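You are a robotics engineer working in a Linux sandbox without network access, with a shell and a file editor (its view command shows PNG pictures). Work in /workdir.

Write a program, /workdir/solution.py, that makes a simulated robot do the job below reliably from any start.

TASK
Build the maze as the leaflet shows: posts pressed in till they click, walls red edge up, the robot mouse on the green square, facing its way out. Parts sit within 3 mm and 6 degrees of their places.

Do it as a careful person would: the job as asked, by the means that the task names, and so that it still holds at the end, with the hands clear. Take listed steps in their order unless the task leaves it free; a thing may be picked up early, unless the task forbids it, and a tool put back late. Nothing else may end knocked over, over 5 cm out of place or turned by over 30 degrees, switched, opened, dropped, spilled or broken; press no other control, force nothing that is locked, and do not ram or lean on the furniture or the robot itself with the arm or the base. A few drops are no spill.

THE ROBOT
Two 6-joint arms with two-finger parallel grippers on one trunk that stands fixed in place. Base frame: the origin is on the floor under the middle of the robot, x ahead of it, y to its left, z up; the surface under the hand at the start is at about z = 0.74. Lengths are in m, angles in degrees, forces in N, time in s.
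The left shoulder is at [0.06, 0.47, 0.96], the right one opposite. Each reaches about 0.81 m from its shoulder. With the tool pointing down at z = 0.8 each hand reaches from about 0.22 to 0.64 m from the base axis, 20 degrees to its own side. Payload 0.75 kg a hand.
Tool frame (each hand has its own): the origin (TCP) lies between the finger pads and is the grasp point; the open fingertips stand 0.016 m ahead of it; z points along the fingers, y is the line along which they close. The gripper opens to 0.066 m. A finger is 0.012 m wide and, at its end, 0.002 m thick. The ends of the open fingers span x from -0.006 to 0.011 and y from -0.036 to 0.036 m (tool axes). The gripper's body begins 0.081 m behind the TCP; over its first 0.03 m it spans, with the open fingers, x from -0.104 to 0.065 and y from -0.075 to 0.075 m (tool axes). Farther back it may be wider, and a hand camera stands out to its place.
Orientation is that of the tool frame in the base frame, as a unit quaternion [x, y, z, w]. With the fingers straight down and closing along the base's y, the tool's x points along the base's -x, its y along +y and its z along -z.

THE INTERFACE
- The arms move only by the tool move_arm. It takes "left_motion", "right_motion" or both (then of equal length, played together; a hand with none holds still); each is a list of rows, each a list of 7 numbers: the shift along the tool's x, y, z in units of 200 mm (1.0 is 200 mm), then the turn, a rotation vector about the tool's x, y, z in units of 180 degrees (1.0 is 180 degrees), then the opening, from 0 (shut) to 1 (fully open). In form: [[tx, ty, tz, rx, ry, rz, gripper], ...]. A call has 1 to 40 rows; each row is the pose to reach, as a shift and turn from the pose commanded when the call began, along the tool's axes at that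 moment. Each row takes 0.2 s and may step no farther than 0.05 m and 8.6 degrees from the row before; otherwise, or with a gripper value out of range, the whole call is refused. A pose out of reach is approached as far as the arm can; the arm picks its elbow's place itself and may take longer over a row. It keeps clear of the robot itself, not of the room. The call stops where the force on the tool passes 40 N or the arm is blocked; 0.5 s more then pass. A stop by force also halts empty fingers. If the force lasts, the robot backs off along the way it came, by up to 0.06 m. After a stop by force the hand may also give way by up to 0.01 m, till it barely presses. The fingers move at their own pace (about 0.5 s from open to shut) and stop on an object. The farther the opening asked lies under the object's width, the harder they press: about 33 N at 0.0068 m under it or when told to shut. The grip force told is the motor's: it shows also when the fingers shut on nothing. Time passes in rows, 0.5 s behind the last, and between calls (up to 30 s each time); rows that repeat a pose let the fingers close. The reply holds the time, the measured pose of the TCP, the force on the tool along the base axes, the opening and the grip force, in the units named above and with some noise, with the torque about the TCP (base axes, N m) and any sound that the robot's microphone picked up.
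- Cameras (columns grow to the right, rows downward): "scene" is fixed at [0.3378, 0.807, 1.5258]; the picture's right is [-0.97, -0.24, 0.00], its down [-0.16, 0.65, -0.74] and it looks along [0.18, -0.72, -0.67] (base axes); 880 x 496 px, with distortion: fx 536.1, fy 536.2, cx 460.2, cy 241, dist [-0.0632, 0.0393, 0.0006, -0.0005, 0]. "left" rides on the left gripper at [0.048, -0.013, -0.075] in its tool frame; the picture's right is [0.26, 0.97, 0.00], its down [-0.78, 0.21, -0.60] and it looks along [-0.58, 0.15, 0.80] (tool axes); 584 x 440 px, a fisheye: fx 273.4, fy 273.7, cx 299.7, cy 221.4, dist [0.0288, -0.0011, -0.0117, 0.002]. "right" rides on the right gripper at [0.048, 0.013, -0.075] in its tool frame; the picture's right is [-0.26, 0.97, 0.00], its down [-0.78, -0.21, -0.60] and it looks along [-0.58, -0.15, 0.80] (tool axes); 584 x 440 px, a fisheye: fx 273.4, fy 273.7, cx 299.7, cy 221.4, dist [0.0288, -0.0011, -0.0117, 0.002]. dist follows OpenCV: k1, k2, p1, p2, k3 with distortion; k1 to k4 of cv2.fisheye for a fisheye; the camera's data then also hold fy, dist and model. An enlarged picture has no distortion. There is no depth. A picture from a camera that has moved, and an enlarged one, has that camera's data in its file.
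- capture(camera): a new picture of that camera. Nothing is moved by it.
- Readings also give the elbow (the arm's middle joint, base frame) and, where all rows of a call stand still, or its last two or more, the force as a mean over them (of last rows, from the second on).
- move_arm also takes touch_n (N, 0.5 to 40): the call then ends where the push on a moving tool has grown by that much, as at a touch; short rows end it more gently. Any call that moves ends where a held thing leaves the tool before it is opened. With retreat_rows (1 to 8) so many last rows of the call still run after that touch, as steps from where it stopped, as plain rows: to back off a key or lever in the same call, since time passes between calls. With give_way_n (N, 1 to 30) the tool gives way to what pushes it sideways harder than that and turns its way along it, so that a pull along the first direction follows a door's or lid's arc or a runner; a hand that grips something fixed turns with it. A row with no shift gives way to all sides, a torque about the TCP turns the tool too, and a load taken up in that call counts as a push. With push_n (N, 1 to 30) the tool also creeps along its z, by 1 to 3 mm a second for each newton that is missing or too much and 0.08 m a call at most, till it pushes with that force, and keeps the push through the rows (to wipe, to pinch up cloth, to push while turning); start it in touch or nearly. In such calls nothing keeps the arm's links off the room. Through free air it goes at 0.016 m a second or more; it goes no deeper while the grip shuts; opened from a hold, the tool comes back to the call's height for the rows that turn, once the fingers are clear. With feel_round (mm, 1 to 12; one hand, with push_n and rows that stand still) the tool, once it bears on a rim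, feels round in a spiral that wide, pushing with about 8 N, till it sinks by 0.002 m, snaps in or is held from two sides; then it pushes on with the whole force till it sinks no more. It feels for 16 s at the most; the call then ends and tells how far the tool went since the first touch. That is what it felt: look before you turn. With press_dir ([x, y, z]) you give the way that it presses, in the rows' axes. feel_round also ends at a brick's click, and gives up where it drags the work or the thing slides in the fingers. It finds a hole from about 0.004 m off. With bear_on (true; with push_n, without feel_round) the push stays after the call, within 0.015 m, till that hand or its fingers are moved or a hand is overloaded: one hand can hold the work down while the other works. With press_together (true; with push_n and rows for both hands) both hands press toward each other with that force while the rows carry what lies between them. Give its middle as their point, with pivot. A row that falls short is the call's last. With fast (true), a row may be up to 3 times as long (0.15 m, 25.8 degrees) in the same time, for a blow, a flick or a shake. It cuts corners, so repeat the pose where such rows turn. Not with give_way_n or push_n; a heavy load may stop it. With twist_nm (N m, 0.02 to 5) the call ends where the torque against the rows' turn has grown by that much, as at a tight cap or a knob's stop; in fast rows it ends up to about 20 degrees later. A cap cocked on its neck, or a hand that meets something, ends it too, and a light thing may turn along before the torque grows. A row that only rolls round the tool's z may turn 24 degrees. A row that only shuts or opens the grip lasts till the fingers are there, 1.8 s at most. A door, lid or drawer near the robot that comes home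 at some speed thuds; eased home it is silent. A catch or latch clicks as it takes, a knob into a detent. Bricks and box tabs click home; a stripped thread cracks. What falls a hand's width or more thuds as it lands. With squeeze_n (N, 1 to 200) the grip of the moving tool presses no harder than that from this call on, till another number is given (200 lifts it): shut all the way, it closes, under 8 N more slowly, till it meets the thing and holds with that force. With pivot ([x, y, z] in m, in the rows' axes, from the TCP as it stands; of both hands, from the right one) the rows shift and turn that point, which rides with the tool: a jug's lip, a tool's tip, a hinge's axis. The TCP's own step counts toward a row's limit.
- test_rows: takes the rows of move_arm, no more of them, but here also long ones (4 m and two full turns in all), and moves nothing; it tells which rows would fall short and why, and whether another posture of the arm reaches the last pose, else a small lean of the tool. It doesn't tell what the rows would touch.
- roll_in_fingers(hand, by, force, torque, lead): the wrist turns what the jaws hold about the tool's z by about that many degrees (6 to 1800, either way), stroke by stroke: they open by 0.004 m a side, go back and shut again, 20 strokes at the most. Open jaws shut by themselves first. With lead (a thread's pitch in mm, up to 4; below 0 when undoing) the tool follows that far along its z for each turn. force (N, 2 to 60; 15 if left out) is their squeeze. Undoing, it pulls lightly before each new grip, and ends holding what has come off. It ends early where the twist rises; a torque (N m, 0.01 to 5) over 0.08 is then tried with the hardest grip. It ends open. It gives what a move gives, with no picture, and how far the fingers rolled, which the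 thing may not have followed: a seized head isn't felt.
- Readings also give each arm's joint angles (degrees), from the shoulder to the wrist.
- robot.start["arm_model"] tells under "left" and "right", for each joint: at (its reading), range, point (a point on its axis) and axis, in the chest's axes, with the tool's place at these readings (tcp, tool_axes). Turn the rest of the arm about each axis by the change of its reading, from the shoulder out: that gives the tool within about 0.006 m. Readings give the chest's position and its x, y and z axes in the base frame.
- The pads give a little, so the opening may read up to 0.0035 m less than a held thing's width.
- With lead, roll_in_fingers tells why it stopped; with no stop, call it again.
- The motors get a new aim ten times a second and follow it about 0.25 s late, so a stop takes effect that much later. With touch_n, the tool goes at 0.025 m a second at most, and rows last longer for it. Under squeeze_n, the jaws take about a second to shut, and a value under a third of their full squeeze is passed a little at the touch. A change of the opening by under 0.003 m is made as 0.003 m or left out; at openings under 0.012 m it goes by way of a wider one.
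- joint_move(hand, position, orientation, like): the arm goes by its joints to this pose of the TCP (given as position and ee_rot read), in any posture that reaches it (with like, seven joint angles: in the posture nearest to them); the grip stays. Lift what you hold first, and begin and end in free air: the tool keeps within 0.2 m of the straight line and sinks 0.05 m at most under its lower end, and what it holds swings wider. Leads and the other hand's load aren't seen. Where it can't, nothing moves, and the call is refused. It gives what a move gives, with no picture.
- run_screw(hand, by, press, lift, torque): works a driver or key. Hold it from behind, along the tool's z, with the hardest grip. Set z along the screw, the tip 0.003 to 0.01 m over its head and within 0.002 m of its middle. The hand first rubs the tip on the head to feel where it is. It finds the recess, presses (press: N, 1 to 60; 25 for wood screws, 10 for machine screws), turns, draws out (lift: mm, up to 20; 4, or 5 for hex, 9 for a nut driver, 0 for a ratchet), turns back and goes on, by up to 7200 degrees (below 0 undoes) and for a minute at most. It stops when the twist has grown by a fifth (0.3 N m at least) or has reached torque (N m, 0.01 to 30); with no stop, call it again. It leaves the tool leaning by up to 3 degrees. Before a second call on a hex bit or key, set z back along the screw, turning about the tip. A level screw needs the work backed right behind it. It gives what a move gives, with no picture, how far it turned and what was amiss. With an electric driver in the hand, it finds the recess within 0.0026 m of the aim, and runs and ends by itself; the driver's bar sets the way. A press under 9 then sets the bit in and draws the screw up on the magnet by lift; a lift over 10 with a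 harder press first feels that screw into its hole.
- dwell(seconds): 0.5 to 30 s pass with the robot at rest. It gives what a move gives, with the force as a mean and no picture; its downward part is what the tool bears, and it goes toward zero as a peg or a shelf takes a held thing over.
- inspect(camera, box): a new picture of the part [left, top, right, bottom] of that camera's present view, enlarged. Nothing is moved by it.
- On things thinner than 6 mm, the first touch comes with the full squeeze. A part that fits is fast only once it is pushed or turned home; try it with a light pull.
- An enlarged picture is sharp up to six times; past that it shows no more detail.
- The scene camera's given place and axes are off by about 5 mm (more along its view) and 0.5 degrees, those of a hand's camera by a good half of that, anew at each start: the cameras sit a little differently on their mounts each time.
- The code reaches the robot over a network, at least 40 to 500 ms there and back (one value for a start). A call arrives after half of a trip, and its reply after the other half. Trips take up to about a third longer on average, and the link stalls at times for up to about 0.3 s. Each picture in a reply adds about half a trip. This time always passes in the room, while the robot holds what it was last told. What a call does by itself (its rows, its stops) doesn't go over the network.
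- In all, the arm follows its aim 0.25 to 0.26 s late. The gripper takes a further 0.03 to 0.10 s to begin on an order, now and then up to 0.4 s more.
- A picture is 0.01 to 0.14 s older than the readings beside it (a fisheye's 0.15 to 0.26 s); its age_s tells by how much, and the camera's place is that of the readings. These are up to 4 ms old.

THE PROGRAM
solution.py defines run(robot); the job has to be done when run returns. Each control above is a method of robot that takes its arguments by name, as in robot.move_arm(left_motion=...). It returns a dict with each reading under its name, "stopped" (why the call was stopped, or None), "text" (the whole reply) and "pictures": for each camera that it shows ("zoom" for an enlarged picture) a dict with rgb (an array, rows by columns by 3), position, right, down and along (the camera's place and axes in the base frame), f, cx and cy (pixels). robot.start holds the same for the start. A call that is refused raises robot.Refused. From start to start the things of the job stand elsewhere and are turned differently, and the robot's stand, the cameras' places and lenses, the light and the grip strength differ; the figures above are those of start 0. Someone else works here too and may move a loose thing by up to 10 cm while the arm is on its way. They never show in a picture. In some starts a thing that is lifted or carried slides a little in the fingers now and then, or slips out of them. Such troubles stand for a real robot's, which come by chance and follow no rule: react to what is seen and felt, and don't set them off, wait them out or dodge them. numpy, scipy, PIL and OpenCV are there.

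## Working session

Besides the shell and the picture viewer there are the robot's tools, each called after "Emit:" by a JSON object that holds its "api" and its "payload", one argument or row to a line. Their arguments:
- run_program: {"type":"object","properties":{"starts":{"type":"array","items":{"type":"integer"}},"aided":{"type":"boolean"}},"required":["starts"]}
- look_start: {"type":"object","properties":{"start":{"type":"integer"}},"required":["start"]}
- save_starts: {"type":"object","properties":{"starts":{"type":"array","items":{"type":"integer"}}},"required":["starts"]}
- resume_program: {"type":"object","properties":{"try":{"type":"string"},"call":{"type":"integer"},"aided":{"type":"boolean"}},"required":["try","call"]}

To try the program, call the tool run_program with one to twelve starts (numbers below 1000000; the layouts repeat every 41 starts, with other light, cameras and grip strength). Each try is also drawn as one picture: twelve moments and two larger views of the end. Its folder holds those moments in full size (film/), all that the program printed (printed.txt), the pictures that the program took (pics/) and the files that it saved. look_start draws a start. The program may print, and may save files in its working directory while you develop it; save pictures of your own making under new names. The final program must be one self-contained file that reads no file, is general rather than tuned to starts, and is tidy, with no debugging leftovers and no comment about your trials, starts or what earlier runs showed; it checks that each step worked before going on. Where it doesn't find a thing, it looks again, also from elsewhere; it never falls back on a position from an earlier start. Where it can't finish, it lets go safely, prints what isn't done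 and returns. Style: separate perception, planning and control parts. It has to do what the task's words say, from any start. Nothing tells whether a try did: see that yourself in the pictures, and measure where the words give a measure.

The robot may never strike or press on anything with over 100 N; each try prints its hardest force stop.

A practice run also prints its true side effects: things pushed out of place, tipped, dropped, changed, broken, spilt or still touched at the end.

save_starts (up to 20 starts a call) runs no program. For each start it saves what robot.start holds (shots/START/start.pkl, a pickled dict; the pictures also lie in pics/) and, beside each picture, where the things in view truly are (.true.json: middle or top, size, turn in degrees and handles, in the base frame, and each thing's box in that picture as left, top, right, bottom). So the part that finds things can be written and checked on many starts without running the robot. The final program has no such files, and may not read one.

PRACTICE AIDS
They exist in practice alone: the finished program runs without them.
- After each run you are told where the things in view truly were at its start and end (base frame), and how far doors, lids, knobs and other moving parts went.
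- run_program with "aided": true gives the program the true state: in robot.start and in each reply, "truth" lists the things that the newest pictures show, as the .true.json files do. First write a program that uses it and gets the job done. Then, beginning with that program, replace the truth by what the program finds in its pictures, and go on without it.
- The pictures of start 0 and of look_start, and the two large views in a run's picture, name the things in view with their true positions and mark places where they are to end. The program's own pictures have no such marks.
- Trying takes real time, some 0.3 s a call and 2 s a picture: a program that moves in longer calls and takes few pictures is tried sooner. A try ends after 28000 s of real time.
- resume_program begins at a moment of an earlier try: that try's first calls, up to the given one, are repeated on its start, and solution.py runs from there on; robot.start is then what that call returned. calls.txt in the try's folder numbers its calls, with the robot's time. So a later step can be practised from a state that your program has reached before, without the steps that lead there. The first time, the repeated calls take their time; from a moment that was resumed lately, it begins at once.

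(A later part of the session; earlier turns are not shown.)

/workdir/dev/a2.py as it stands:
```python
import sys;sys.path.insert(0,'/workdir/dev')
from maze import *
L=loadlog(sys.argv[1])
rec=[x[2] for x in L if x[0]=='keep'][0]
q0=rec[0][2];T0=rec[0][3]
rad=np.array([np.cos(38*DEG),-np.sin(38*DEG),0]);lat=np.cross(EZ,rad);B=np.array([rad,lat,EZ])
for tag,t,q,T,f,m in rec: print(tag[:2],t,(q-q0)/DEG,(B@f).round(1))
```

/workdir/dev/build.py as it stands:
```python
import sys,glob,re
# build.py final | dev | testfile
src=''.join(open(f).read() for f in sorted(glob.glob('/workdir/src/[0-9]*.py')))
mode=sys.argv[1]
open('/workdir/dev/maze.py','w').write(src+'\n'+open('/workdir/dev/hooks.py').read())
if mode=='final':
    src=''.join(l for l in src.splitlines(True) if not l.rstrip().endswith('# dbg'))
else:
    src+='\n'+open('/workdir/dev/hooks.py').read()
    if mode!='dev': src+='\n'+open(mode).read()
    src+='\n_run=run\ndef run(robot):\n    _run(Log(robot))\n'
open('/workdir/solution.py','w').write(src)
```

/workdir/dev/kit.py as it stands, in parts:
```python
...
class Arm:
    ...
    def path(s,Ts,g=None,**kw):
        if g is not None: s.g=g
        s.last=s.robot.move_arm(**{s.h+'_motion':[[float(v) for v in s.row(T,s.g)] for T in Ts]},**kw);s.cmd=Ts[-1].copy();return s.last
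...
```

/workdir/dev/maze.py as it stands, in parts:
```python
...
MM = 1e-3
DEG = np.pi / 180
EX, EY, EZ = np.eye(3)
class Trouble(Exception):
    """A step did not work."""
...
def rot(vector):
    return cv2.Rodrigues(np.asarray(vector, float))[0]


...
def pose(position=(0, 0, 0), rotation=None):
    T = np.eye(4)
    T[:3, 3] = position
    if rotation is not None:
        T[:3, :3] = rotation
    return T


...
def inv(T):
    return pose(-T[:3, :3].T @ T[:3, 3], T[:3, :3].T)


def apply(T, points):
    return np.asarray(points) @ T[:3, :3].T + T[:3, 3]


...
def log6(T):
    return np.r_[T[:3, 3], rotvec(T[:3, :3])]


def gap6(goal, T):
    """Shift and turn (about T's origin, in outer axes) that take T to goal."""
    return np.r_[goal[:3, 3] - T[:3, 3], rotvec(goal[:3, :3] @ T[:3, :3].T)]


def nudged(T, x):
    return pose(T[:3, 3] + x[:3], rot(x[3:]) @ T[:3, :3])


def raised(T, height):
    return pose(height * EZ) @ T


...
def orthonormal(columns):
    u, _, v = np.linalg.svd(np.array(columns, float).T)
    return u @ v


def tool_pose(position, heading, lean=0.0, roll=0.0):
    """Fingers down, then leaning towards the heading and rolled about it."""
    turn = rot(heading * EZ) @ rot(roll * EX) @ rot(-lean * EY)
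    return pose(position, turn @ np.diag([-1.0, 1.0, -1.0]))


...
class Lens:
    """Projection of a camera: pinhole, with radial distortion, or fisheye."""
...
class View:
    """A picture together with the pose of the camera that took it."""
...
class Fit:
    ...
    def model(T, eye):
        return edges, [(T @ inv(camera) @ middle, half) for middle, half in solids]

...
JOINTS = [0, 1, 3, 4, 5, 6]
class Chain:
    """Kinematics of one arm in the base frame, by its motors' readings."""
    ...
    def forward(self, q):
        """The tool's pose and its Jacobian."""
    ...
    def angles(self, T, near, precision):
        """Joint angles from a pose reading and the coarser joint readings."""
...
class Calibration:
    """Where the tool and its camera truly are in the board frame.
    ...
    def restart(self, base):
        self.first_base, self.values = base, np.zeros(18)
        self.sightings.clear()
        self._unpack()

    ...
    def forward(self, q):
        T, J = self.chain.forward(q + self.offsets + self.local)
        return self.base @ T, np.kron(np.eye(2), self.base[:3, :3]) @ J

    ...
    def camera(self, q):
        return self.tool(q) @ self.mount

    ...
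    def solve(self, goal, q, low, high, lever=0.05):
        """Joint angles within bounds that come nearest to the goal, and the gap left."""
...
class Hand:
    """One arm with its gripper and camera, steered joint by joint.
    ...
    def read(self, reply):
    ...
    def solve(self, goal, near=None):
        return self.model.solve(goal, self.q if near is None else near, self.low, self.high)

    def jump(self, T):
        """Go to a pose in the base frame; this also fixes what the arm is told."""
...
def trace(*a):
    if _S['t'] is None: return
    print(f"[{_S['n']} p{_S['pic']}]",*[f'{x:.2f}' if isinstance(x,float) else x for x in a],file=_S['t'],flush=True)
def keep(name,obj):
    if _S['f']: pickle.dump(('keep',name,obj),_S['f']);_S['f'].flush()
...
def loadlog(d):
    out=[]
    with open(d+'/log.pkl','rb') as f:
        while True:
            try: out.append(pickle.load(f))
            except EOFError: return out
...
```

```bash
cd /workdir && python3 dev/a2.py runs/015_start0; cut -c1-400 runs/015_start0/trace.txt | (head -3; tail -4)
```

```text
pi 0 [0. 0. 0. 0. 0. 0.] [-4.1 -0.   0.3]
pi 1 [-0.01  0.01  0.    0.04 -0.01 -0.02] [-3.9  0.1  0.7]
pi 2 [-0.03  0.   -0.02 -0.03  0.28  0.02] [-8.6 -0.4 -0.4]
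pi 3 [-0.03  0.04 -0.09 -0.03  0.33  0.02] [-11.1   0.1  -1.1]
pi 4 [-0.03  0.06 -0.12 -0.03  0.32  0.02] [-10.4   0.3  -0.6]
pi 5 [ 0.    0.1  -0.31 -0.29  0.76  0.15] [-15.2   0.1  -0.6]
pi 6 [-0.    0.11 -0.33 -0.24  0.71  0.1 ] [-14.2   0.1  -0.6]
pi 7 [-0.01  0.13 -0.38 -0.24  0.71  0.1 ] [-13.4   0.3  -0.7]
pi 8 [ 0.    0.3  -0.7  -0.34  1.34  0.1 ] [-15.4   0.1  -0.9]
pi 9 [ 0.01  0.31 -0.73 -0.34  1.34  0.1 ] [-14.7  -0.   -0.9]
pi 10 [ 0.01  0.32 -0.76 -0.36  1.31  0.11] [-14.   -0.1  -0.5]
pi 9 [ 0.01  0.33 -0.79 -0.36  1.31  0.11] [-13.    0.4  -0.3]
pi 8 [ 0.02  0.34 -0.82 -0.36  1.32  0.11] [-12.1   0.5  -0.6]
pi 7 [ 0.02  0.35 -0.87 -0.36  1.35  0.12] [-11.7   0.3  -0.2]
pi 6 [ 0.02  0.35 -0.88 -0.29  1.34 -0.  ] [-10.8   0.2  -0.3]
pi 5 [ 0.03  0.37 -0.91 -0.25  1.34  0.09] [-7.5 -0.1  0.1]
pi 4 [ 0.03  0.37 -0.91 -0.25  1.34  0.09] [-5.7 -0.2  1. ]
pi 3 [ 0.04  0.39 -0.82 -0.24  0.42  0.04] [3.6 0.  1.9]
pi 2 [ 0.05  0.39 -0.76 -0.24  0.37  0.04] [ 6.3 -0.1  2.2]
pi 1 [ 0.05  0.38 -0.73 -0.24  0.36  0.04] [ 5.9 -0.1  2. ]
pi 0 [ 0.03  0.39 -0.68 -0.24  0.34  0.02] [5.2 0.1 2.1]
pi -1 [ 0.03  0.39 -0.35 -0.14 -0.12  0.06] [ 8.6 -0.4  1.6]
pi -2 [ 0.03  0.41 -0.37 -0.12 -0.07  0.06] [ 7.9 -0.1  1.4]
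pi -3 [ 0.03  0.4  -0.32 -0.12 -0.11  0.05] [ 7.4 -0.1  1.6]
pi -4 [ 0.01  0.31  0.39 -0.28 -0.87 -0.  ] [8.9 0.5 0.6]
pi -5 [ 0.    0.3   0.4  -0.28 -0.86 -0.  ] [6.9 0.5 0.4]
pi -4 [ 0.02  0.3   0.42 -0.32 -0.87  0.02] [6.5 0.2 0.4]
pi -3 [ 0.02  0.29  0.44 -0.32 -0.86  0.03] [6.2 0.5 0.3]
pi -2 [ 0.02  0.31  0.39 -0.25 -0.77  0.08] [ 2.4 -0.3 -0.3]
pi -1 [ 0.03  0.3   0.41 -0.25 -0.77  0.08] [ 1.8  0.1 -0.2]
pi 0 [ 0.03  0.3   0.41 -0.25 -0.77  0.08] [ 1.8 -0.5 -0.7]
ro 0 [ 0.03  0.3   0.41 -0.25 -0.77  0.08] [ 2.1 -0.  -0.6]
ro 1 [ 0.04  0.27  0.46 -0.25 -0.76  0.09] [ 1.5 -0.4 -0.8]
ro 2 [ 0.04  0.26  0.47 -0.25 -0.76  0.09] [ 1.7 -0.1 -0.6]
ro 3 [ 0.03  0.25  0.5  -0.21 -0.79  0.06] [ 2.  -0.2 -0.7]
ro 4 [ 0.04  0.3   0.2  -0.32  0.12 -0.41] [-8.7 -0.1 -1. ]
ro 5 [ 0.05  0.31  0.17 -0.32  0.12 -0.41] [-5.8  0.4 -0.8]
ro 6 [ 0.03  0.29  0.2  -0.27  0.05 -0.43] [-5.1  0.4 -0.6]
ro 7 [ 0.03  0.3   0.13 -0.27  0.09 -0.43] [-4.6  0.1 -0.9]
ro 8 [ 0.04  0.31  0.1  -0.34  0.07 -0.41] [-4.3  0.4 -0.8]
ro 9 [ 0.03  0.31  0.08 -0.3   0.08 -0.77] [-1.  -0.3 -0.3]
ro 10 [ 0.04  0.3   0.12 -0.32  0.   -0.79] [-0.7 -0.3 -0.1]
ro 9 [ 0.04  0.29  0.11 -0.32  0.01 -0.79] [-0.8 -0.4  0. ]
ro 8 [ 0.04  0.28  0.11 -0.32  0.02 -0.79] [-0.6 -0.4 -0.2]
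ro 7 [ 0.04  0.3   0.08 -0.32  0.01 -0.79] [-0.5 -0.3  0.2]
ro 6 [ 0.05  0.3   0.08 -0.06 -0.19 -0.65] [-0.3 -0.1 -0.2]
ro 5 [ 0.05  0.31  0.02 -0.06 -0.11 -0.65] [-4.5 -0.8 -1. ]
ro 4 [ 0.05  0.31  0.01 -0.06 -0.1  -0.65] [-4.5 -0.3 -0.7]
ro 3 [ 0.05  0.31  0.01 -0.1  -0.11 -0.29] [-2.5  0.2 -0.8]
ro 2 [ 0.05  0.31  0.01 -0.1  -0.11 -0.29] [-2.4  0.1 -0.2]
ro 1 [ 0.05  0.3   0.01 -0.1  -0.1  -0.29] [-2.3  0.2 -0.5]
ro 0 [ 0.05  0.3   0.01 -0.1  -0.1  -0.29] [-2.5  0.6 -0.5]
ro -1 [ 0.04  0.31 -0.   -0.1  -0.1  -0.3 ] [-2.   0.3 -0.5]
ro -2 [ 0.06  0.3  -0.   -0.17 -0.1   0.11] [-2.6  0.3 -0.6]
ro -3 [ 0.06  0.3  -0.   -0.17 -0.1   0.11] [-2.6  0.6 -0.5]
ro -4 [ 0.05  0.31 -0.02 -0.17 -0.11  0.11] [-2.4  0.1 -0.4]
ro -5 [ 0.08  0.3  -0.02 -0.27 -0.1   0.54] [-2.5  0.6 -0.4]
ro -4 [ 0.08  0.31 -0.05 -0.27 -0.07  0.54] [-2.6  0.3 -0.5]
ro -3 [ 0.07  0.31 -0.04 -0.27 -0.07  0.53] [-2.2 -0.1 -0.5]
ro -2 [ 0.07  0.32 -0.06 -0.27 -0.07  0.53] [-1.9  0.3 -0.5]
ro -1 [ 0.05  0.3  -0.05 -0.41 -0.34  0.39] [6.1 0.2 1.2]
ro 0 [ 0.05  0.29 -0.01 -0.41 -0.35  0.39] [5.7 0.4 1.3]
[65 p0] TEXT test_rows None ['every row is in reach']
[65 p0] {'stopped': None, 'text': 'every row is in reach', 'every row is in reach': '', 'truth': [{'name': 'maze wall', 'centre': [0.344, -0.26, 0.76], 'size': [0.082, 0.012, 0.04], 'yaw': -89.0, 'tilt': 0, 'foot_top_z': [0.74, 0.78]}, {'name': 'maze wall', 'centre': [0.395, -0.229, 0.76], 'size': [0.082, 0.012, 0.04], 'yaw': -70.0, 'tilt': 0, 'foot_top_z': [0.74, 0.78]}, {'name': 'maze wall', 'ce
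[66 p0] TEXT test_rows None ['every row is in reach']
```

```bash
cd /workdir && cat > dev/e2.py <<'E'
def run(robot):
    h=Hand(robot,'left')
    T0=tool_pose((0.56,0.08,0.92),-40*DEG,30*DEG)
    h.jump(T0);robot.dwell(seconds=25)
    rec=[]
    rad=np.array([np.cos(38*DEG),-np.sin(38*DEG),0]);lat=np.cross(EZ,rad)
    def go(tag,s,x,rolls,**kw):
        T=nudged(T0,x*s)
        rows=[np.r_[log6(inv(h.command)@T@pose(rotation=rot(a*DEG*EZ)))/np.repeat([0.2,np.pi],3),1.0].tolist() for a in rolls]
        r=robot.move_arm(left_motion=rows,**kw);h.read(r);h.command=T@pose(rotation=rot(rolls[-1]*DEG*EZ))
        rec.append((tag,s,h.q.copy(),h.told.copy(),np.array(r.get('left_mean force',r['left_force'])),np.array(r['left_wrist_torque'])))
    x=np.r_[0,0,0,lat*0.1*DEG]
    for s in range(12): go('00',0,x,[0.6,0,0,0])
    for s in range(12): go('22',0,x,[2,0,0,0])
    for s in list(range(0,11))+list(range(9,-6,-1))+list(range(-4,1)): go('pi',s,x,[0.8,0,0,0])
    keep('rec',rec)
E
python3 dev/build.py dev/e2.py; sed -i 's/(B@f).round(1))/(B@f).round(1),round((B@f)[0]+32*(q-q0)[2]\/DEG,1))/' dev/a2.py
```

```text
(no output)
```

Emit:
{"api": "run_program", "payload": {
  "starts": [0],
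  "aided": true
}}

```text
start 0: the program ran to its end; ended at 102 s after 57 calls; force stops 0; side effects: none; picture: runs/016_start0/film.png
truly, at the start (base frame, m): maze wall middle [0.344, -0.26, 0.76], turned -89.0 degrees; maze wall middle [0.395, -0.229, 0.76], turned -70.0 degrees; maze wall middle [0.472, -0.284, 0.76], turned -82.0 degrees; maze wall middle [0.537, -0.32, 0.76], turned -111.0 degrees; maze wall middle [0.61, -0.316, 0.76], turned -99.0 degrees; maze wall middle [0.704, -0.334, 0.76], turned -105.0 degrees; goal beacon middle [0.645, 0.265, 0.77], turned 90.0 degrees; robot mouse middle [0.603, 0.413, 0.756], turned -50.0 degrees; maze post middle [0.455, 0.325, 0.768], turned -90.0 degrees; maze post middle [0.505, 0.325, 0.768], turned -90.0 degrees; maze post middle [0.555, 0.325, 0.768], turned -90.0 degrees; maze post middle [0.455, 0.275, 0.768], turned -90.0 degrees; maze post middle [0.505, 0.275, 0.768], turned -90.0 degrees; maze post middle [0.555, 0.275, 0.768], turned -90.0 degrees
truly, at the end (base frame, m): maze wall middle [0.344, -0.26, 0.76], turned -89.0 degrees; maze wall middle [0.395, -0.229, 0.76], turned -70.0 degrees; maze wall middle [0.472, -0.284, 0.76], turned -82.0 degrees; maze wall middle [0.537, -0.32, 0.76], turned -111.0 degrees; maze wall middle [0.61, -0.316, 0.76], turned -99.0 degrees; maze wall middle [0.704, -0.334, 0.76], turned -105.0 degrees; goal beacon middle [0.645, 0.265, 0.77], turned 90.0 degrees; robot mouse middle [0.603, 0.413, 0.756], turned -50.0 degrees; maze post middle [0.455, 0.325, 0.768], turned -90.0 degrees; maze post middle [0.505, 0.325, 0.768], turned -90.0 degrees; maze post middle [0.555, 0.325, 0.768], turned -90.0 degrees; maze post middle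 [0.455, 0.275, 0.768], turned -90.0 degrees; maze post middle [0.505, 0.275, 0.768], turned -90.0 degrees; maze post middle [0.555, 0.275, 0.768], turned -90.0 degrees; leaflet middle [0.85, 0.022, 0.873], turned -93.0 degrees
```

```bash
cd /workdir && python3 dev/a2.py runs/016_start0
```

```text
00 0 [0. 0. 0. 0. 0. 0.] [-5.2 -0.2  0.8] -5.2
00 0 [-0.02  0.03 -0.04 -0.07  0.26 -0.06] [-11.2   0.4  -0.5] -12.3
00 0 [ 0.01  0.03 -0.04 -0.24 -0.32 -0.05] [6.1 0.5 1.4] 4.8
00 0 [ 0.02  0.04  0.   -0.23 -0.33 -0.12] [6.2 0.1 1.7] 6.4
00 0 [ 0.03  0.05  0.03 -0.23 -0.34 -0.12] [ 2.  -0.1  1.4] 2.8
00 0 [ 0.01  0.02  0.06 -0.25 -0.34 -0.09] [0.7 0.3 1.6] 2.6
00 0 [ 0.    0.02  0.08 -0.25 -0.34 -0.09] [0.  0.2 1.1] 2.5
00 0 [ 0.01  0.02  0.1  -0.25 -0.34 -0.09] [0.2 0.4 0.9] 3.2
00 0 [ 0.01  0.04  0.1  -0.25 -0.36 -0.09] [0.  0.5 1.1] 3.3
00 0 [ 0.01  0.04  0.11 -0.25 -0.35 -0.09] [ 1.2 -0.1  1.1] 4.6
00 0 [ 0.03  0.06  0.14 -0.32 -0.39  0.01] [1.4 0.3 1.1] 6.0
00 0 [ 0.03  0.06  0.16 -0.32 -0.4   0.01] [0.7 0.3 0.7] 5.9
22 0 [ 0.03  0.06  0.18 -0.33 -0.36  0.33] [3.2 0.5 0.5] 8.9
22 0 [ 0.05  0.04  0.19 -0.12 -0.04 -0.11] [-3.8  0.  -0.3] 2.2
22 0 [ 0.06  0.08  0.12  0.    0.06 -0.69] [-6.5 -0.1 -0.6] -2.6
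22 0 [ 0.05  0.09  0.09 -0.19  0.06  0.02] [-4.9  0.3 -0.2] -2.0
22 0 [ 0.02  0.09  0.14 -0.31 -0.3   0.14] [0.4 0.4 1. ] 4.7
22 0 [ 0.05  0.1   0.11 -0.23 -0.07  0.31] [-1.1  0.5  0. ] 2.4
22 0 [ 0.03  0.1   0.08 -0.14 -0.01 -0.6 ] [-9.   0.1 -1.1] -6.4
22 0 [ 0.06  0.15 -0.11 -0.29  0.35 -0.01] [-11.2   0.3  -0.9] -14.8
22 0 [ 0.05  0.16 -0.07 -0.45 -0.25  0.27] [1.5 0.3 1.2] -0.7
22 0 [ 0.03  0.14 -0.02 -0.25 -0.28 -0.  ] [-1.   0.1  0.4] -1.8
22 0 [ 0.05  0.17 -0.05 -0.4  -0.31  0.12] [1.8 0.4 1.5] 0.1
22 0 [ 0.03  0.14 -0.01 -0.16 -0.05  0.07] [-7.   0.  -0.2] -7.2
pi 0 [ 0.02  0.15 -0.03  0.03 -0.02 -0.13] [-0.6 -0.1  1.2] -1.6
pi 1 [ 0.03  0.17 -0.04 -0.12  0.1   0.12] [-1.9  0.2  0.7] -3.3
pi 2 [ 0.03  0.17 -0.04 -0.16  0.12 -0.01] [-1.6 -0.5 -0. ] -3.0
pi 3 [ 0.04  0.2  -0.12 -0.09  0.53 -0.06] [-10.9   0.1  -0.9] -14.6
pi 4 [ 0.03  0.22 -0.15 -0.04  0.39 -0.11] [-11.6   0.5  -0.7] -16.5
pi 5 [ 0.04  0.26 -0.41 -0.04  1.02 -0.48] [-10.9  -0.1   0.2] -24.2
pi 6 [ 0.01  0.26 -0.44 -0.06  0.8  -0.25] [-11.    0.1   0. ] -25.1
pi 7 [ 0.02  0.49 -0.9  -0.17  1.41  0.13] [-11.5   0.2  -0.2] -40.4
pi 8 [ 0.04  0.48 -0.87 -0.18  1.07  0.25] [-5.3  0.1  0.7] -33.3
pi 9 [ 0.03  0.57 -1.07 -0.1   1.55 -0.05] [-12.8  -0.   -0.9] -47.2
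pi 10 [ 0.03  0.62 -1.16 -0.39  1.69  0.24] [-7.6  0.3 -0.5] -44.8
pi 9 [ 0.04  0.65 -1.22 -0.08  1.64 -0.02] [-8.9 -0.4  0.1] -48.0
pi 8 [ 0.04  0.64 -1.21 -0.27  1.33  0.29] [-6.1  0.5 -0.1] -44.8
pi 7 [ 0.04  0.64 -1.21 -0.37  1.33  0.18] [-2.3 -0.   0.4] -41.0
pi 6 [ 0.04  0.64 -1.15 -0.14  0.9  -0.2 ] [ 1.6 -0.1  0.8] -35.2
pi 5 [ 0.04  0.57 -0.79 -0.28  0.51  0.11] [8.2 0.1 1.7] -17.1
pi 4 [ 0.04  0.6  -0.83 -0.21  0.74 -0.16] [4.  0.2 1. ] -22.6
pi 3 [ 0.04  0.59 -0.8  -0.2   0.67  0.3 ] [4.6 0.3 1.1] -20.9
pi 2 [ 0.04  0.55 -0.13 -0.08 -0.11 -0.03] [10.9 -0.   0.9] 6.9
pi 1 [ 0.06  0.55 -0.1  -0.1  -0.05 -0.22] [ 2.3  0.2 -0.8] -0.8
pi 0 [ 0.04  0.55 -0.06 -0.24 -0.07  0.2 ] [ 2.6  0.2 -0.5] 0.7
pi -1 [ 0.05  0.58 -0.14 -0.14  0.21 -0.08] [-3.1 -0.  -1.1] -7.7
pi -2 [ 0.05  0.54 -0.04 -0.1  -0.46 -0.05] [10.1  0.1  1. ] 8.9
pi -3 [ 0.02  0.53 -0.   -0.18 -0.53  0.24] [ 7.4  0.3 -0.4] 7.3
pi -4 [ 0.05  0.54  0.01 -0.14 -0.62  0.06] [9.1 0.1 0.4] 9.3
pi -5 [ 0.04  0.5   0.35 -0.28 -0.92 -0.11] [11.7  0.4  0.3] 23.0
pi -4 [ 0.04  0.46  0.67 -0.28 -1.15 -0.11] [13.1  0.3 -0. ] 34.7
pi -3 [ 0.05  0.46  0.62 -0.27 -0.82  0.1 ] [ 4.4  0.4 -0.9] 24.1
pi -2 [ 0.06  0.5   0.52  0.2  -0.5  -0.12] [-3.  -0.3 -2.2] 13.8
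pi -1 [ 0.06  0.49  0.44  0.16 -0.38 -0.35] [-2.8 -0.4 -1.9] 11.2
pi 0 [ 0.03  0.42  0.49  0.05 -0.21 -0.05] [ 1.1  0.2 -1.1] 16.8
```

```bash
cd /workdir && cat > dev/a3.py <<'E'
import sys;sys.path.insert(0,'/workdir/dev')
from maze import *
X=[];Y=[]
for run in('010','012','013'):
    L=loadlog(f'runs/{run}_start0')
    rec=[x[2] for x in L if x[0]=='keep'][0]
    mv=[x[2] for x in L if x[0] in('move_arm','joint_move')][1:]
    st=L[0][2];ch=Chain(st['arm_model']['left'],pose(st['chest position']))
    for r,m in zip(rec,mv):
        tag,t,aim,q,qr,T,f,dt=r
        if tag[0] in 'jr': X.append(np.r_[(aim-q)/DEG,1]);Y.append(np.r_[m['left_force'],m['left_wrist_torque']])
        if tag=='rest': q0=q
X=np.array(X);Y=np.array(Y);T,J=ch.forward(q0)
rad=np.array([np.cos(q0[0]),-np.sin(q0[0]),0]);lat=np.cross(EZ,rad);B=np.kron(np.eye(2),np.array([rad,lat,EZ]))
Y=Y@B.T;J=B@J
C=np.linalg.lstsq(X,Y,rcond=None)[0];print(C.T,(Y-X@C).std(0));print(J*100)
print('full',np.linalg.inv(J.T));print('pinv',np.linalg.pinv(J[:3].T))
print('3',np.linalg.inv(J[:3,:3].T))
for lam in(0.03,0.1): print(lam,np.linalg.solve(J@J.T+lam**2*np.eye(6),J))
tau=Y[:,:3]@J[:3]
print(np.linalg.lstsq(X,tau,rcond=None)[0].T)
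E
python3 dev/a3.py
```

```text
[[-5.13 -8.81 10.26  0.22 19.51 -1.01 -0.16]
 [ 1.16  0.13  0.07  1.14 -0.11  0.2   0.15]
 [-0.28  2.44  2.97  0.06  3.    0.25  5.05]
 [ 0.01 -0.01 -0.05  0.08  0.01  0.07 -0.01]
 [-0.05 -0.01 -0.07  0.    0.15  0.02  0.02]
 [-0.05 -0.01 -0.01 -0.17  0.01 -0.1  -0.02]] [3.48 0.51 0.72 0.05 0.1  0.04]
[[  -0.44   -5.43  -24.17    0.09  -17.65   -0.  ]
 [ -62.81    0.      0.    -15.18   -0.38    0.01]
 [   0.    -62.81  -38.64    0.43   -9.35   -0.  ]
 [   0.      0.      0.    -97.6    -0.63  -46.79]
 [   0.    100.    100.      0.     99.96    2.21]
 [-100.      0.      0.     21.78   -2.83   88.35]]
full [[-0.    4.14 -7.56 -0.08  3.42  0.13]
 [-1.87 -0.    0.    1.15  0.05 -2.4 ]
 [-0.   -0.92 -1.73 -0.07  2.65  0.1 ]
 [ 0.33 -0.   -0.01 -1.36 -0.    0.71]
 [-0.    0.64 -1.5  -0.05  1.85  0.07]
 [ 0.17 -0.02  0.03 -0.72 -0.05  1.51]]
pinv [[ 0.01  1.99 -2.56  0.02 -2.77 -0.  ]
 [-1.5  -0.02  0.02 -0.36  0.01  0.  ]
 [-0.   -1.66 -0.03  0.    0.55  0.  ]]
3 [[-0.    2.95 -4.8 ]
 [-1.59 -0.02  0.03]
 [ 0.   -1.85  0.41]]
0.03 [[-0.    3.85 -6.97 -0.08  3.1   0.12]
 [-1.85  0.   -0.    1.13  0.05 -2.37]
 [-0.   -0.98 -1.59 -0.06  2.56  0.1 ]
 [ 0.32 -0.   -0.01 -1.36 -0.    0.7 ]
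 [-0.    0.58 -1.35 -0.04  1.77  0.07]
 [ 0.17 -0.02  0.03 -0.71 -0.05  1.49]]
0.1 [[-0.    2.32 -3.91 -0.04  1.49  0.06]
 [-1.68  0.   -0.01  0.97  0.05 -2.09]
 [-0.   -1.23 -0.87 -0.05  2.06  0.07]
 [ 0.26 -0.01  0.   -1.28 -0.01  0.59]
 [-0.    0.24 -0.6  -0.03  1.33  0.05]
 [ 0.09 -0.01  0.02 -0.63 -0.04  1.36]]
[[-0.71 -0.04 -0.09 -0.72 -0.02 -0.12 -0.09]
 [ 0.45 -1.05 -2.42 -0.05 -2.94 -0.1  -3.16]
 [ 1.35  1.19 -3.63 -0.08 -5.87  0.15 -1.91]
 [-0.18 -0.02  0.01 -0.17  0.05 -0.03 -0.  ]
 [ 0.93  1.33 -2.09 -0.05 -3.72  0.15 -0.44]
 [ 0.    0.   -0.    0.   -0.    0.   -0.  ]]
```

```bash
cd /workdir && cat > src/50_control.py <<'E'


# ----------------------------------------------------------------------------
# Control
# ----------------------------------------------------------------------------

FULL_OPENING = 66 * MM
CUBE = np.array(list(itertools.product(np.linspace(-1, 1, 17), repeat=3)))


class Friction:
    """A joint moves only once its aim leads it by its sag plus or minus its drag."""

    NOISE = np.array([0.04, 0.08, 0.13, 0.05, 0.06, 0.06]) * DEG
    DRIFT = np.array([0.04, 0.12, 0.25, 0.2, 0.3, 0.3]) * DEG

    def __init__(self):
        self.sag = np.array([0, -1.35, -0.8, 0, -0.15, 0]) * DEG
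        self.drag = np.array([0.3, 0.85, 0.42, 0.12, 0.1, 0.13]) * DEG
        self.doubt = np.array([np.diag([d, 0.2 * w]) ** 2 for d, w in zip(self.DRIFT, self.drag)])

    def follow(self, q, aims):
        return np.clip(q, aims - self.sag - self.drag, aims - self.sag + self.drag)

    def learn(self, before, q, aim, turned):
        """Kalman update from a free move; the arm tracks turns less exactly than shifts."""
        self.doubt[:, 0, 0] += (self.DRIFT * (1.0 if turned else 0.15)) ** 2
        for j, (step, lead) in enumerate(zip(q - before, aim - q - self.sag)):
            if abs(step) > 0.1 * DEG or abs(lead) > self.drag[j]:
                h = np.array([1, np.sign(step if abs(step) > 0.1 * DEG else lead)])
                gain = self.doubt[j] @ h / (h @ self.doubt[j] @ h + (self.NOISE[j] * (2 if turned else 1)) ** 2)
                change = gain * (lead - h[1] * self.drag[j])
                self.sag[j] += change[0]
                self.drag[j] = max(self.drag[j] + change[1], 0.03 * DEG)
                self.doubt[j] -= np.outer(gain, h @ self.doubt[j])


class Hand:
    """One arm with its gripper and camera, steered joint by joint."""

    def __init__(self, robot, name):
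        start = robot.start
        self.robot, self.name = robot, name
        self.side = 1 if name == "left" else -1
        chest = pose(start["chest position"], orthonormal(start["chest axes"]))
        self.chain = Chain(start["arm_model"][name], chest)
        self.low = self.chain.low + np.array([5, 5, 20, 8, 113, 8]) * DEG
        self.high = self.chain.high - np.array([5, 1, 10, 8, 6, 8]) * DEG
        self.read(start)
        picture = start["pictures"][name]
        self.lens = Lens(picture)
        self.model = Calibration(self.chain, inv(self.told) @ View(picture).told)
        self.friction = Friction()
        self.opening = FULL_OPENING
        self.aim = self.q.copy()

    def read(self, reply):
        def value(key):
            return reply[f"{self.name}_{key}"]

        self.reply = reply
        self.told = pose(value("position"), Rotation.from_quat(value("ee_rot")).as_matrix())
        self.q = self.chain.angles(self.told, np.radians(value("joint angles"))[JOINTS], 0.06 * DEG)
        self.width, self.force = value("grip_width"), np.array(value("force"))

    @property
    def tool(self):
        return self.model.tool(self.q)

    def solve(self, goal, near=None):
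        return self.model.solve(goal, self.q if near is None else near, self.low, self.high)

    def jump(self, T):
        """Go to a pose in the base frame; this also fixes what the arm is told."""
        self.read(self.robot.joint_move(hand=self.name, position=T[:3, 3].tolist(),
                                        orientation=Rotation.from_matrix(T[:3, :3]).as_quat().tolist()))
        self.aim = self.q.copy()
        for _ in range(4):
            F, J = self.chain.forward(self.aim)
            self.aim += np.linalg.solve(J, gap6(T, F))

    def play(self, aims, pace=0.04, rest=0, free=True, **options):
        """Lead the joints through the aims, in rows of at most pace metres."""
        steps, q = [], self.aim
        for aim in aims:
            aim = np.clip(aim, self.low - 6 * DEG, self.high + 0.9 * DEG)
            count = 1
            while True:
                path = np.linspace(q, aim, count + 1)
                poses = [self.chain.forward(p)[0] for p in path]
                gaps = np.array([gap6(a, b) for a, b in zip(poses, poses[1:])])
                excess = max(np.linalg.norm(gaps[:, :3], axis=1).max() / pace,
                             np.linalg.norm(gaps[:, 3:], axis=1).max() / min(8.3 * DEG, pace / 0.2))
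                if excess <= 1:
                    break
                count = max(count + 1, int(count * excess))
            steps += list(path[1:])
            q = aim
        steps += steps[-1:] * rest
        for first in range(0, len(steps), 40):
            batch, before = steps[first:first + 40], self.q
            command = self.chain.forward(self.aim)[0]
            rows = [np.r_[log6(inv(command) @ self.chain.forward(aim)[0]) / np.repeat([0.2, np.pi], 3),
                          self.opening / FULL_OPENING].tolist() for aim in batch]
            reply = self.robot.move_arm(**{f"{self.name}_motion": rows}, **options)
            self.read(reply)
            self.aim = batch[-1]
            if reply["stopped"] or "out of reach" in reply["text"]:
                raise Trouble(f"the {self.name} arm was held up: {reply['stopped']} {reply['text'][-500:]}")
            if free:
                last = batch[max(0, len(batch) - rest - 2)] - self.aim if len(batch) - rest > 1 else None
                before = before if last is None or np.abs(self.q - before).max() < 3 * DEG else self.q + last
                self.friction.learn(before, self.q, self.aim, np.abs(rows[-1][3:6]).max() > 1e-4)

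    def travel(self, path, pace=0.04, rest=0):
        """Go through joint positions without looking at the result."""
        aims, q = [], self.q
        for goal in path:
            aims.append(goal + self.friction.sag + self.friction.drag * np.tanh((goal - q) / (0.3 * DEG)))
            q = goal
        self.play(aims, pace, rest)

    def steer(self, point, goal, weights=(1, 1, 0.4), **options):
        """Shift the command, without turning it, so that a point on the tool comes to the goal."""
        T, J = self.model.forward(self.q)
        here = apply(T, point)
        effect = J[:3] + np.cross(J[3:].T, here - T[:3, 3]).T
        command, K = self.chain.forward(self.aim)
        linked = np.vstack([np.eye(3), -np.linalg.solve(K[3:, 3:], K[3:, :3])])
        best, span = np.zeros(3), 2.5 * DEG + 6 * np.linalg.norm(goal - here)
        for _ in range(4):
            trials = best + span * CUBE
            moves = self.friction.follow(self.q, self.aim + trials @ linked.T) - self.q
            misses = (here + moves @ effect.T - goal) * weights
            best = trials[((misses ** 2).sum(1) + 1e-4 * (trials ** 2).sum(1)).argmin()]
            span /= 4
        aim = self.aim + linked @ best
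        for _ in range(2):
            F, K = self.chain.forward(aim)
            aim[3:] += np.linalg.solve(K[3:, 3:], gap6(command, F)[3:])
        self.play([aim], **options)

    def grip(self, opening, **options):
        self.opening = opening
        self.play([self.aim], rest=1, free=False, **options)

    def picture(self, window=None):
        """A picture from this hand's camera, enlarged to the window if one is given."""
        if window is None:
            view = View(self.robot.capture(camera=self.name)["pictures"][self.name])
        else:
            view = View(self.robot.inspect(camera=self.name, box=[int(v) for v in window])["pictures"]["zoom"])
        self.q = self.chain.angles(view.told @ inv(self.model.told_mount), self.q, 0.03 * DEG)
        view.pose = self.model.camera(self.q)
        return view
E
cat > dev/e2.py <<'E'
def home(h): return tool_pose((0.36,0.27*h.side,0.99),-35*DEG*h.side,10*DEG)
def run(robot):
    L,R=Hand(robot,'left'),Hand(robot,'right')
    for h in(R,L): h.jump(home(h))
    h=L;h.model.restart(pose((-0.565,0,-0.752)))
    pt=np.array([0,0,0.02])
    for p,hd,ln in[((-.045,.09,.08),-45,5),((.045,0,.08),-45,42),((-.045,.0,.08),-45,25),((.045,.09,.08),-45,25),((-.045,.135,.08),-90,25),((-.09,.09,.08),0,5),((.045,0,.08),-45,42),((-.045,.09,.08),-45,5)]:
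        T=tool_pose(np.array(p)*[1,h.side,1],h.side*hd*DEG,ln*DEG);q,gap=h.solve(T);trace('goal',q/DEG,gap[:3]/MM,gap[3:]/DEG)
        T=h.model.tool(q);goal=apply(T,pt)
        h.travel([h.solve(raised(T,0.05),q)[0],h.solve(raised(T,0.015),q)[0]])
        for z in(15,11,8,5,2.5,2.5,-1,-4):
            if z<15: h.steer(pt,goal+z*MM*EZ)
            trace(z,(apply(h.tool,pt)-goal-z*MM*EZ)/MM,gap6(T,h.tool)[3:]/DEG,'state',(h.aim-h.q-h.friction.sag)/h.friction.drag)
        trace('fr',h.friction.sag/DEG,h.friction.drag/DEG)
E
python3 dev/build.py dev/e2.py
```

```text
(no output)
```

Emit:
{"api": "run_program", "payload": {
  "starts": [0],
  "aided": true
}}

```text
start 0: the program ran to its end; ended at 65 s after 66 calls; force stops 0; side effects: none; picture: runs/017_start0/film.png
truly, at the start (base frame, m): maze wall middle [0.344, -0.26, 0.76], turned -89.0 degrees; maze wall middle [0.395, -0.229, 0.76], turned -70.0 degrees; maze wall middle [0.472, -0.284, 0.76], turned -82.0 degrees; maze wall middle [0.537, -0.32, 0.76], turned -111.0 degrees; maze wall middle [0.61, -0.316, 0.76], turned -99.0 degrees; maze wall middle [0.704, -0.334, 0.76], turned -105.0 degrees; goal beacon middle [0.645, 0.265, 0.77], turned 90.0 degrees; robot mouse middle [0.603, 0.413, 0.756], turned -50.0 degrees; maze post middle [0.455, 0.325, 0.768], turned -90.0 degrees; maze post middle [0.505, 0.325, 0.768], turned -90.0 degrees; maze post middle [0.555, 0.325, 0.768], turned -90.0 degrees; maze post middle [0.455, 0.275, 0.768], turned -90.0 degrees; maze post middle [0.505, 0.275, 0.768], turned -90.0 degrees; maze post middle [0.555, 0.275, 0.768], turned -90.0 degrees
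truly, at the end (base frame, m): maze wall middle [0.344, -0.26, 0.76], turned -89.0 degrees; maze wall middle [0.395, -0.229, 0.76], turned -70.0 degrees; maze wall middle [0.472, -0.284, 0.76], turned -82.0 degrees; maze wall middle [0.537, -0.32, 0.76], turned -111.0 degrees; maze wall middle [0.61, -0.316, 0.76], turned -99.0 degrees; maze wall middle [0.704, -0.334, 0.76], turned -105.0 degrees; goal beacon middle [0.645, 0.265, 0.77], turned 90.0 degrees; robot mouse middle [0.603, 0.413, 0.756], turned -50.0 degrees; maze post middle [0.455, 0.325, 0.768], turned -90.0 degrees; maze post middle [0.505, 0.325, 0.768], turned -90.0 degrees; maze post middle [0.555, 0.325, 0.768], turned -90.0 degrees; maze post middle [0.455, 0.275, 0.768], turned -90.0 degrees; maze post middle [0.505, 0.275, 0.768], turned -90.0 degrees; maze post middle [0.555, 0.275, 0.768], turned -90.0 degrees; leaflet middle [0.85, 0.022, 0.873], turned -93.0 degrees
```

```bash
cd /workdir && cut -d']' -f2- runs/017_start0/trace.txt
```

```text
 goal [39.4  56.35 42.43  0.5  76.29 -5.74] [ 0. -0.  0.] [ 0.  0. -0.]
 15 [ 1.5  -2.3   0.01] [0.25 0.19 0.09] state [-0.48  0.73  1.79 -0.62 -1.15  0.17]
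 11 [-0.24 -0.4  -0.43] [-0.41 -0.54  0.09] state [-1.08  0.87 -0.71 -0.02  0.3  -1.01]
 8 [ 0.39 -0.82  2.59] [-0.23 -0.33  0.08] state [-1.07 -0.74  1.21 -0.05 -1.51 -1.05]
 5 [-0.06 -0.54  1.08] [-0.17 -0.22  0.08] state [-1.13 -0.43  0.81  0.16 -0.3  -1.14]
 2.50 [-0.31 -0.47  0.8 ] [-0.15 -0.15  0.09] state [-1.17 -0.06  1.1   0.36 -1.42 -1.16]
 2.50 [ 0.12 -0.48  0.21] [-0.1  -0.06  0.08] state [-1.1  -0.03  1.1   0.59 -0.78 -1.07]
 -1 [-0.6   0.03 -0.99] [-0.09 -0.04  0.08] state [-1.1   0.87  0.35  0.59  0.37 -1.05]
 -4 [-0.78  0.56 -0.4 ] [-0.03 -0.07  0.07] state [-0.93  1.26  0.45  0.01 -0.83 -0.75]
 fr [ 0.01 -1.25  0.15  0.   -0.48 -0.12] [0.28 0.22 0.4  0.12 0.09 0.13]
 goal [39.5  64.02 37.05  6.07 37.27 -8.97] [ 0. -0.  0.] [ 0.  0. -0.]
 15 [-0.58  2.56 -0.38] [-0.1   0.22 -0.24] state [ 0.13  3.29 -1.66  1.19  0.81 -1.19]
 11 [-3.38  0.33 -2.85] [-0.61 -0.28 -0.01] state [ 0.9   1.6  -1.63 -1.07  1.56  1.32]
 8 [-1.69 -0.01 -0.31] [-0.21  0.13  0.28] state [-1.16  1.25  0.87  1.05 -1.92 -1.23]
 5 [-0.34  0.49  1.21] [-0.54 -0.58  0.4 ] state [-0.8   1.2  -0.84 -1.43 -0.59  0.25]
 2.50 [-0.27  1.14 -0.96] [-0.8  -0.74  0.18] state [ 1.2   0.7  -0.25 -1.68 -2.93  1.63]
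 2.50 [-0.43 -0.28 -0.99] [-0.56 -0.62  0.4 ] state [-1.07  0.65  0.09  0.71 -1.25 -1.27]
 -1 [1.55 0.17 1.41] [-0.65 -0.54  0.32] state [ 0.41  0.13  0.35 -1.07 -0.89  1.28]
 -4 [1.15 0.19 0.86] [-0.83 -0.69  0.24] state [ 1.25  0.86 -0.64 -1.47 -1.32  1.61]
 fr [ 0.03 -0.7  -1.21 -0.1  -0.1   0.32] [0.24 0.27 0.41 0.12 0.11 0.19]
 goal [45.71 55.49 47.62 -0.38 51.95  0.84] [ 0. -0.  0.] [0. 0. 0.]
 15 [-0.28 -2.6   2.27] [0.24 0.41 0.14] state [-0.94  1.17  1.18  1.09 -0.7  -0.57]
 11 [-0.76 -0.01  0.23] [-0.35 -0.21 -0.06] state [-1.18  0.95 -0.79  1.24  0.34 -1.05]
 8 [-0.67  0.24 -1.09] [-0.47 -0.33 -0.13] state [-1.13  0.82 -0.37  1.28 -1.52 -1.21]
 5 [-0.58  0.14 -1.91] [-0.55 -0.46 -0.16] state [-1.09  0.38 -0.36  1.01 -1.95 -1.16]
 2.50 [ 0.65  0.02 -0.29] [-0.5  -0.34 -0.16] state [-0.85  0.55 -0.38  1.13 -1.46 -0.82]
 2.50 [ 0.52  0.59 -0.51] [-0.61 -0.45 -0.29] state [ 1.14 -0.18 -1.13 -0.71  1.37  1.22]
 -1 [ 1.47 -1.05  3.09] [-0.16  0.   -0.36] state [ 1.   -1.07  1.75 -0.15 -1.95  0.8 ]
 -4 [ 0.55 -0.88  2.18] [-0.07  0.03 -0.25] state [-0.78 -0.62  1.35  1.04 -1.24 -1.16]
 fr [-0.01 -0.86 -0.4   0.11 -0.51 -0.04] [0.25 0.28 0.47 0.12 0.12 0.2 ]
 goal [ 33.16  59.78  39.17   5.94  56.71 -14.08] [ 0. -0.  0.] [ 0.  0. -0.]
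 15 [1.57 3.49 0.12] [ 0.06  0.12 -0.57] state [ 1.06  2.07 -0.09  1.16 -0.23 -1.18]
 11 [-0.07  0.56  0.34] [ 0.15  0.07 -0.39] state [ 1.12  1.13  0.85  0.63 -1.02  0.22]
 8 [-0.55  0.84 -1.43] [-0.06 -0.14 -0.39] state [ 1.04  0.78  0.96  1.14 -1.74 -0.03]
 5 [-0.23  0.44 -0.89] [-0.38 -0.52 -0.24] state [ 0.99  1.17 -1.31  0.82  1.79  1.01]
 2.50 [0.2  0.03 0.21] [-0.41 -0.53 -0.24] state [ 0.24  0.86 -0.79  1.4   0.63 -0.23]
 2.50 [ 0.29 -0.06  0.3 ] [-0.4  -0.51 -0.24] state [ 0.27  0.63 -0.78  1.16  1.13 -0.13]
 -1 [-0.06  0.05 -0.63] [-0.5  -0.71 -0.24] state [ 0.3   0.79 -0.72  1.04 -1.04 -0.24]
 -4 [ 0.47 -0.36  0.08] [-0.45 -0.61 -0.25] state [ 0.28  0.91 -0.84  1.1  -0.45 -0.27]
 fr [ 0.03 -0.67 -1.13  0.14  0.09 -0.27] [0.26 0.29 0.47 0.12 0.12 0.2 ]
 goal [ 28.58  43.63  70.61  26.47  56.21 -74.52] [ 0. -0. -0.] [ 0.  0. -0.]
 15 [2.35 0.55 1.22] [0.1  0.54 0.36] state [ 0.67  0.97  1.25  1.07 -0.9  -0.64]
 11 [1.21 0.52 0.7 ] [-0.11  0.13  0.38] state [ 1.18  1.05 -0.84 -0.42  1.16  1.13]
 8 [ 1.13 -0.49  1.39] [-0.15  0.09  0.38] state [ 1.    1.13 -0.89  0.21 -0.66  0.32]
 5 [ 0.68 -0.3   1.21] [0.01 0.39 0.42] state [-0.57 -0.37  1.18  1.08 -1.15 -1.37]
 2.50 [ 0.32 -0.14  0.23] [0.12 0.61 0.51] state [-0.71  0.66  1.33  1.24 -1.72 -1.27]
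 2.50 [ 0.23 -0.05 -0.06] [0.1  0.59 0.51] state [-1.    0.7   1.05  1.09 -0.84 -1.19]
 -1 [-0.89  0.62 -2.21] [-0.11  0.17  0.56] state [-0.95  0.52  0.48  1.08 -1.26 -1.07]
 -4 [ 0.56 -0.38 -0.21] [-0.09 -0.03  0.27] state [ 1.03  0.55 -0.62 -1.08  0.56  1.03]
 fr [ 0.05 -0.78 -0.63  0.26  0.08  0.06] [0.26 0.29 0.47 0.12 0.12 0.21]
 goal [43.7  47.9  58.79 -3.65 69.77 44.82] [ 0. -0.  0.] [0. 0. 0.]
 15 [-2.19 -0.95 -0.01] [ 0.11 -0.32 -0.1 ] state [-0.58  1.18  0.85 -1.34 -1.12  0.89]
 11 [-1.48 -1.19 -0.8 ] [ 0.2  -0.31 -0.22] state [-1.32  0.99  0.91 -1.12 -0.77 -0.99]
 8 [-1.24  0.23 -1.02] [-0.45 -0.81 -0.35] state [-1.27  1.1  -1.32 -0.51  1.31 -1.17]
 5 [ 0.58 -1.35  1.99] [ 0.09 -0.42 -0.35] state [-1.05 -0.21  1.45 -0.48 -1.44 -0.63]
 2.50 [ 0.91 -0.98  1.5 ] [ 0.21 -0.3  -0.35] state [-1.03  0.07  1.54 -0.48 -1.51 -0.59]
 2.50 [ 0.47 -0.06  0.39] [ 0.07 -0.43 -0.36] state [-0.9  -0.14  1.15 -0.39 -1.1  -0.51]
 -1 [-0.38  0.58 -2.12] [-0.33 -0.72 -0.32] state [-0.86  0.51  0.03 -0.39 -1.17 -0.39]
 -4 [ 0.17  0.22 -1.22] [-0.29 -0.68 -0.32] state [-0.64  0.58  0.19 -0.43 -1.05 -0.1 ]
 fr [-0.04 -0.86 -0.66  0.03 -0.02 -0.26] [0.26 0.29 0.49 0.1  0.13 0.21]
 goal [39.5  64.02 37.05  6.07 37.27 -8.97] [ 0. -0.  0.] [ 0.  0. -0.]
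 15 [ 0.66  1.23 -2.37] [-0.32 -0.05 -0.01] state [ 0.46  0.35  1.28  1.4  -1.24 -0.99]
 11 [ 0.6   1.07 -0.86] [-0.28  0.01 -0.02] state [ 1.17  1.01  0.89 -1.01 -0.79  0.69]
 8 [-0.84  0.69 -1.28] [-0.31 -0.14  0.28] state [-1.04  1.33  0.44  1.04 -0.33 -1.03]
 5 [-0.22  0.76  0.18] [-0.77 -0.52  0.4 ] state [-0.31  1.55 -1.5  -1.27  1.71  1.17]
 2.50 [ 1.1   0.04 -0.52] [-0.83 -0.57  0.39] state [-0.91 -0.29  0.27  1.22 -0.77 -0.48]
 2.50 [ 0.51  1.27 -1.12] [-1.07 -0.9  -0.01] state [ 1.31 -0.34 -1.23 -1.57  2.19  1.19]
 -1 [ 0.2  -0.54  3.36] [-0.84 -0.64 -0.  ] state [ 0.88  2.21 -1.52 -0.44 -0.02  0.68]
 -4 [ 1.11 -1.2   6.39] [-0.45 -0.13 -0.07] state [ 0.76 -0.35  1.83  1.14 -2.23 -0.39]
 fr [-0.03 -0.74 -1.06  0.16  0.01 -0.23] [0.27 0.23 0.47 0.11 0.13 0.22]
 goal [39.4  56.35 42.43  0.5  76.29 -5.74] [ 0. -0.  0.] [ 0.  0. -0.]
 15 [-0.62 -2.69  1.92] [0.43 0.1  0.35] state [-0.14  1.28  1.14  0.27 -0.89 -0.73]
 11 [ 0.57  2.27 -1.93] [-0.23 -0.67  0.2 ] state [-0.62  0.34 -0.32  0.8  -0.25 -1.11]
 8 [1.26 0.68 0.07] [-0.23 -0.66  0.2 ] state [ 1.3   0.48 -0.5   0.23  0.32  1.15]
 5 [ 0.91 -0.84  0.2 ] [ 0.01 -0.33  0.32] state [ 0.96 -1.37  1.42  0.44 -0.78  1.11]
 2.50 [ 0.5  -0.63  0.6 ] [ 0.02 -0.32  0.32] state [ 0.9  -1.17  1.32  0.45 -1.04  1.02]
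 2.50 [ 0.43 -0.16 -0.3 ] [-0.01 -0.35  0.31] state [ 1.04 -1.24  1.14  0.48 -0.77  1.08]
 -1 [ 0.07 -0.18  0.11] [ 0.03 -0.27  0.32] state [ 0.95 -0.61  0.84  0.67 -0.47  1.  ]
 -4 [ 0.37 -0.67 -0.01] [ 0.06 -0.24  0.32] state [ 0.85  0.94 -0.12  0.66 -0.28  0.91]
 fr [ 0.02 -1.11 -0.01 -0.16 -0.4   0.15] [0.26 0.25 0.47 0.11 0.12 0.22]
```

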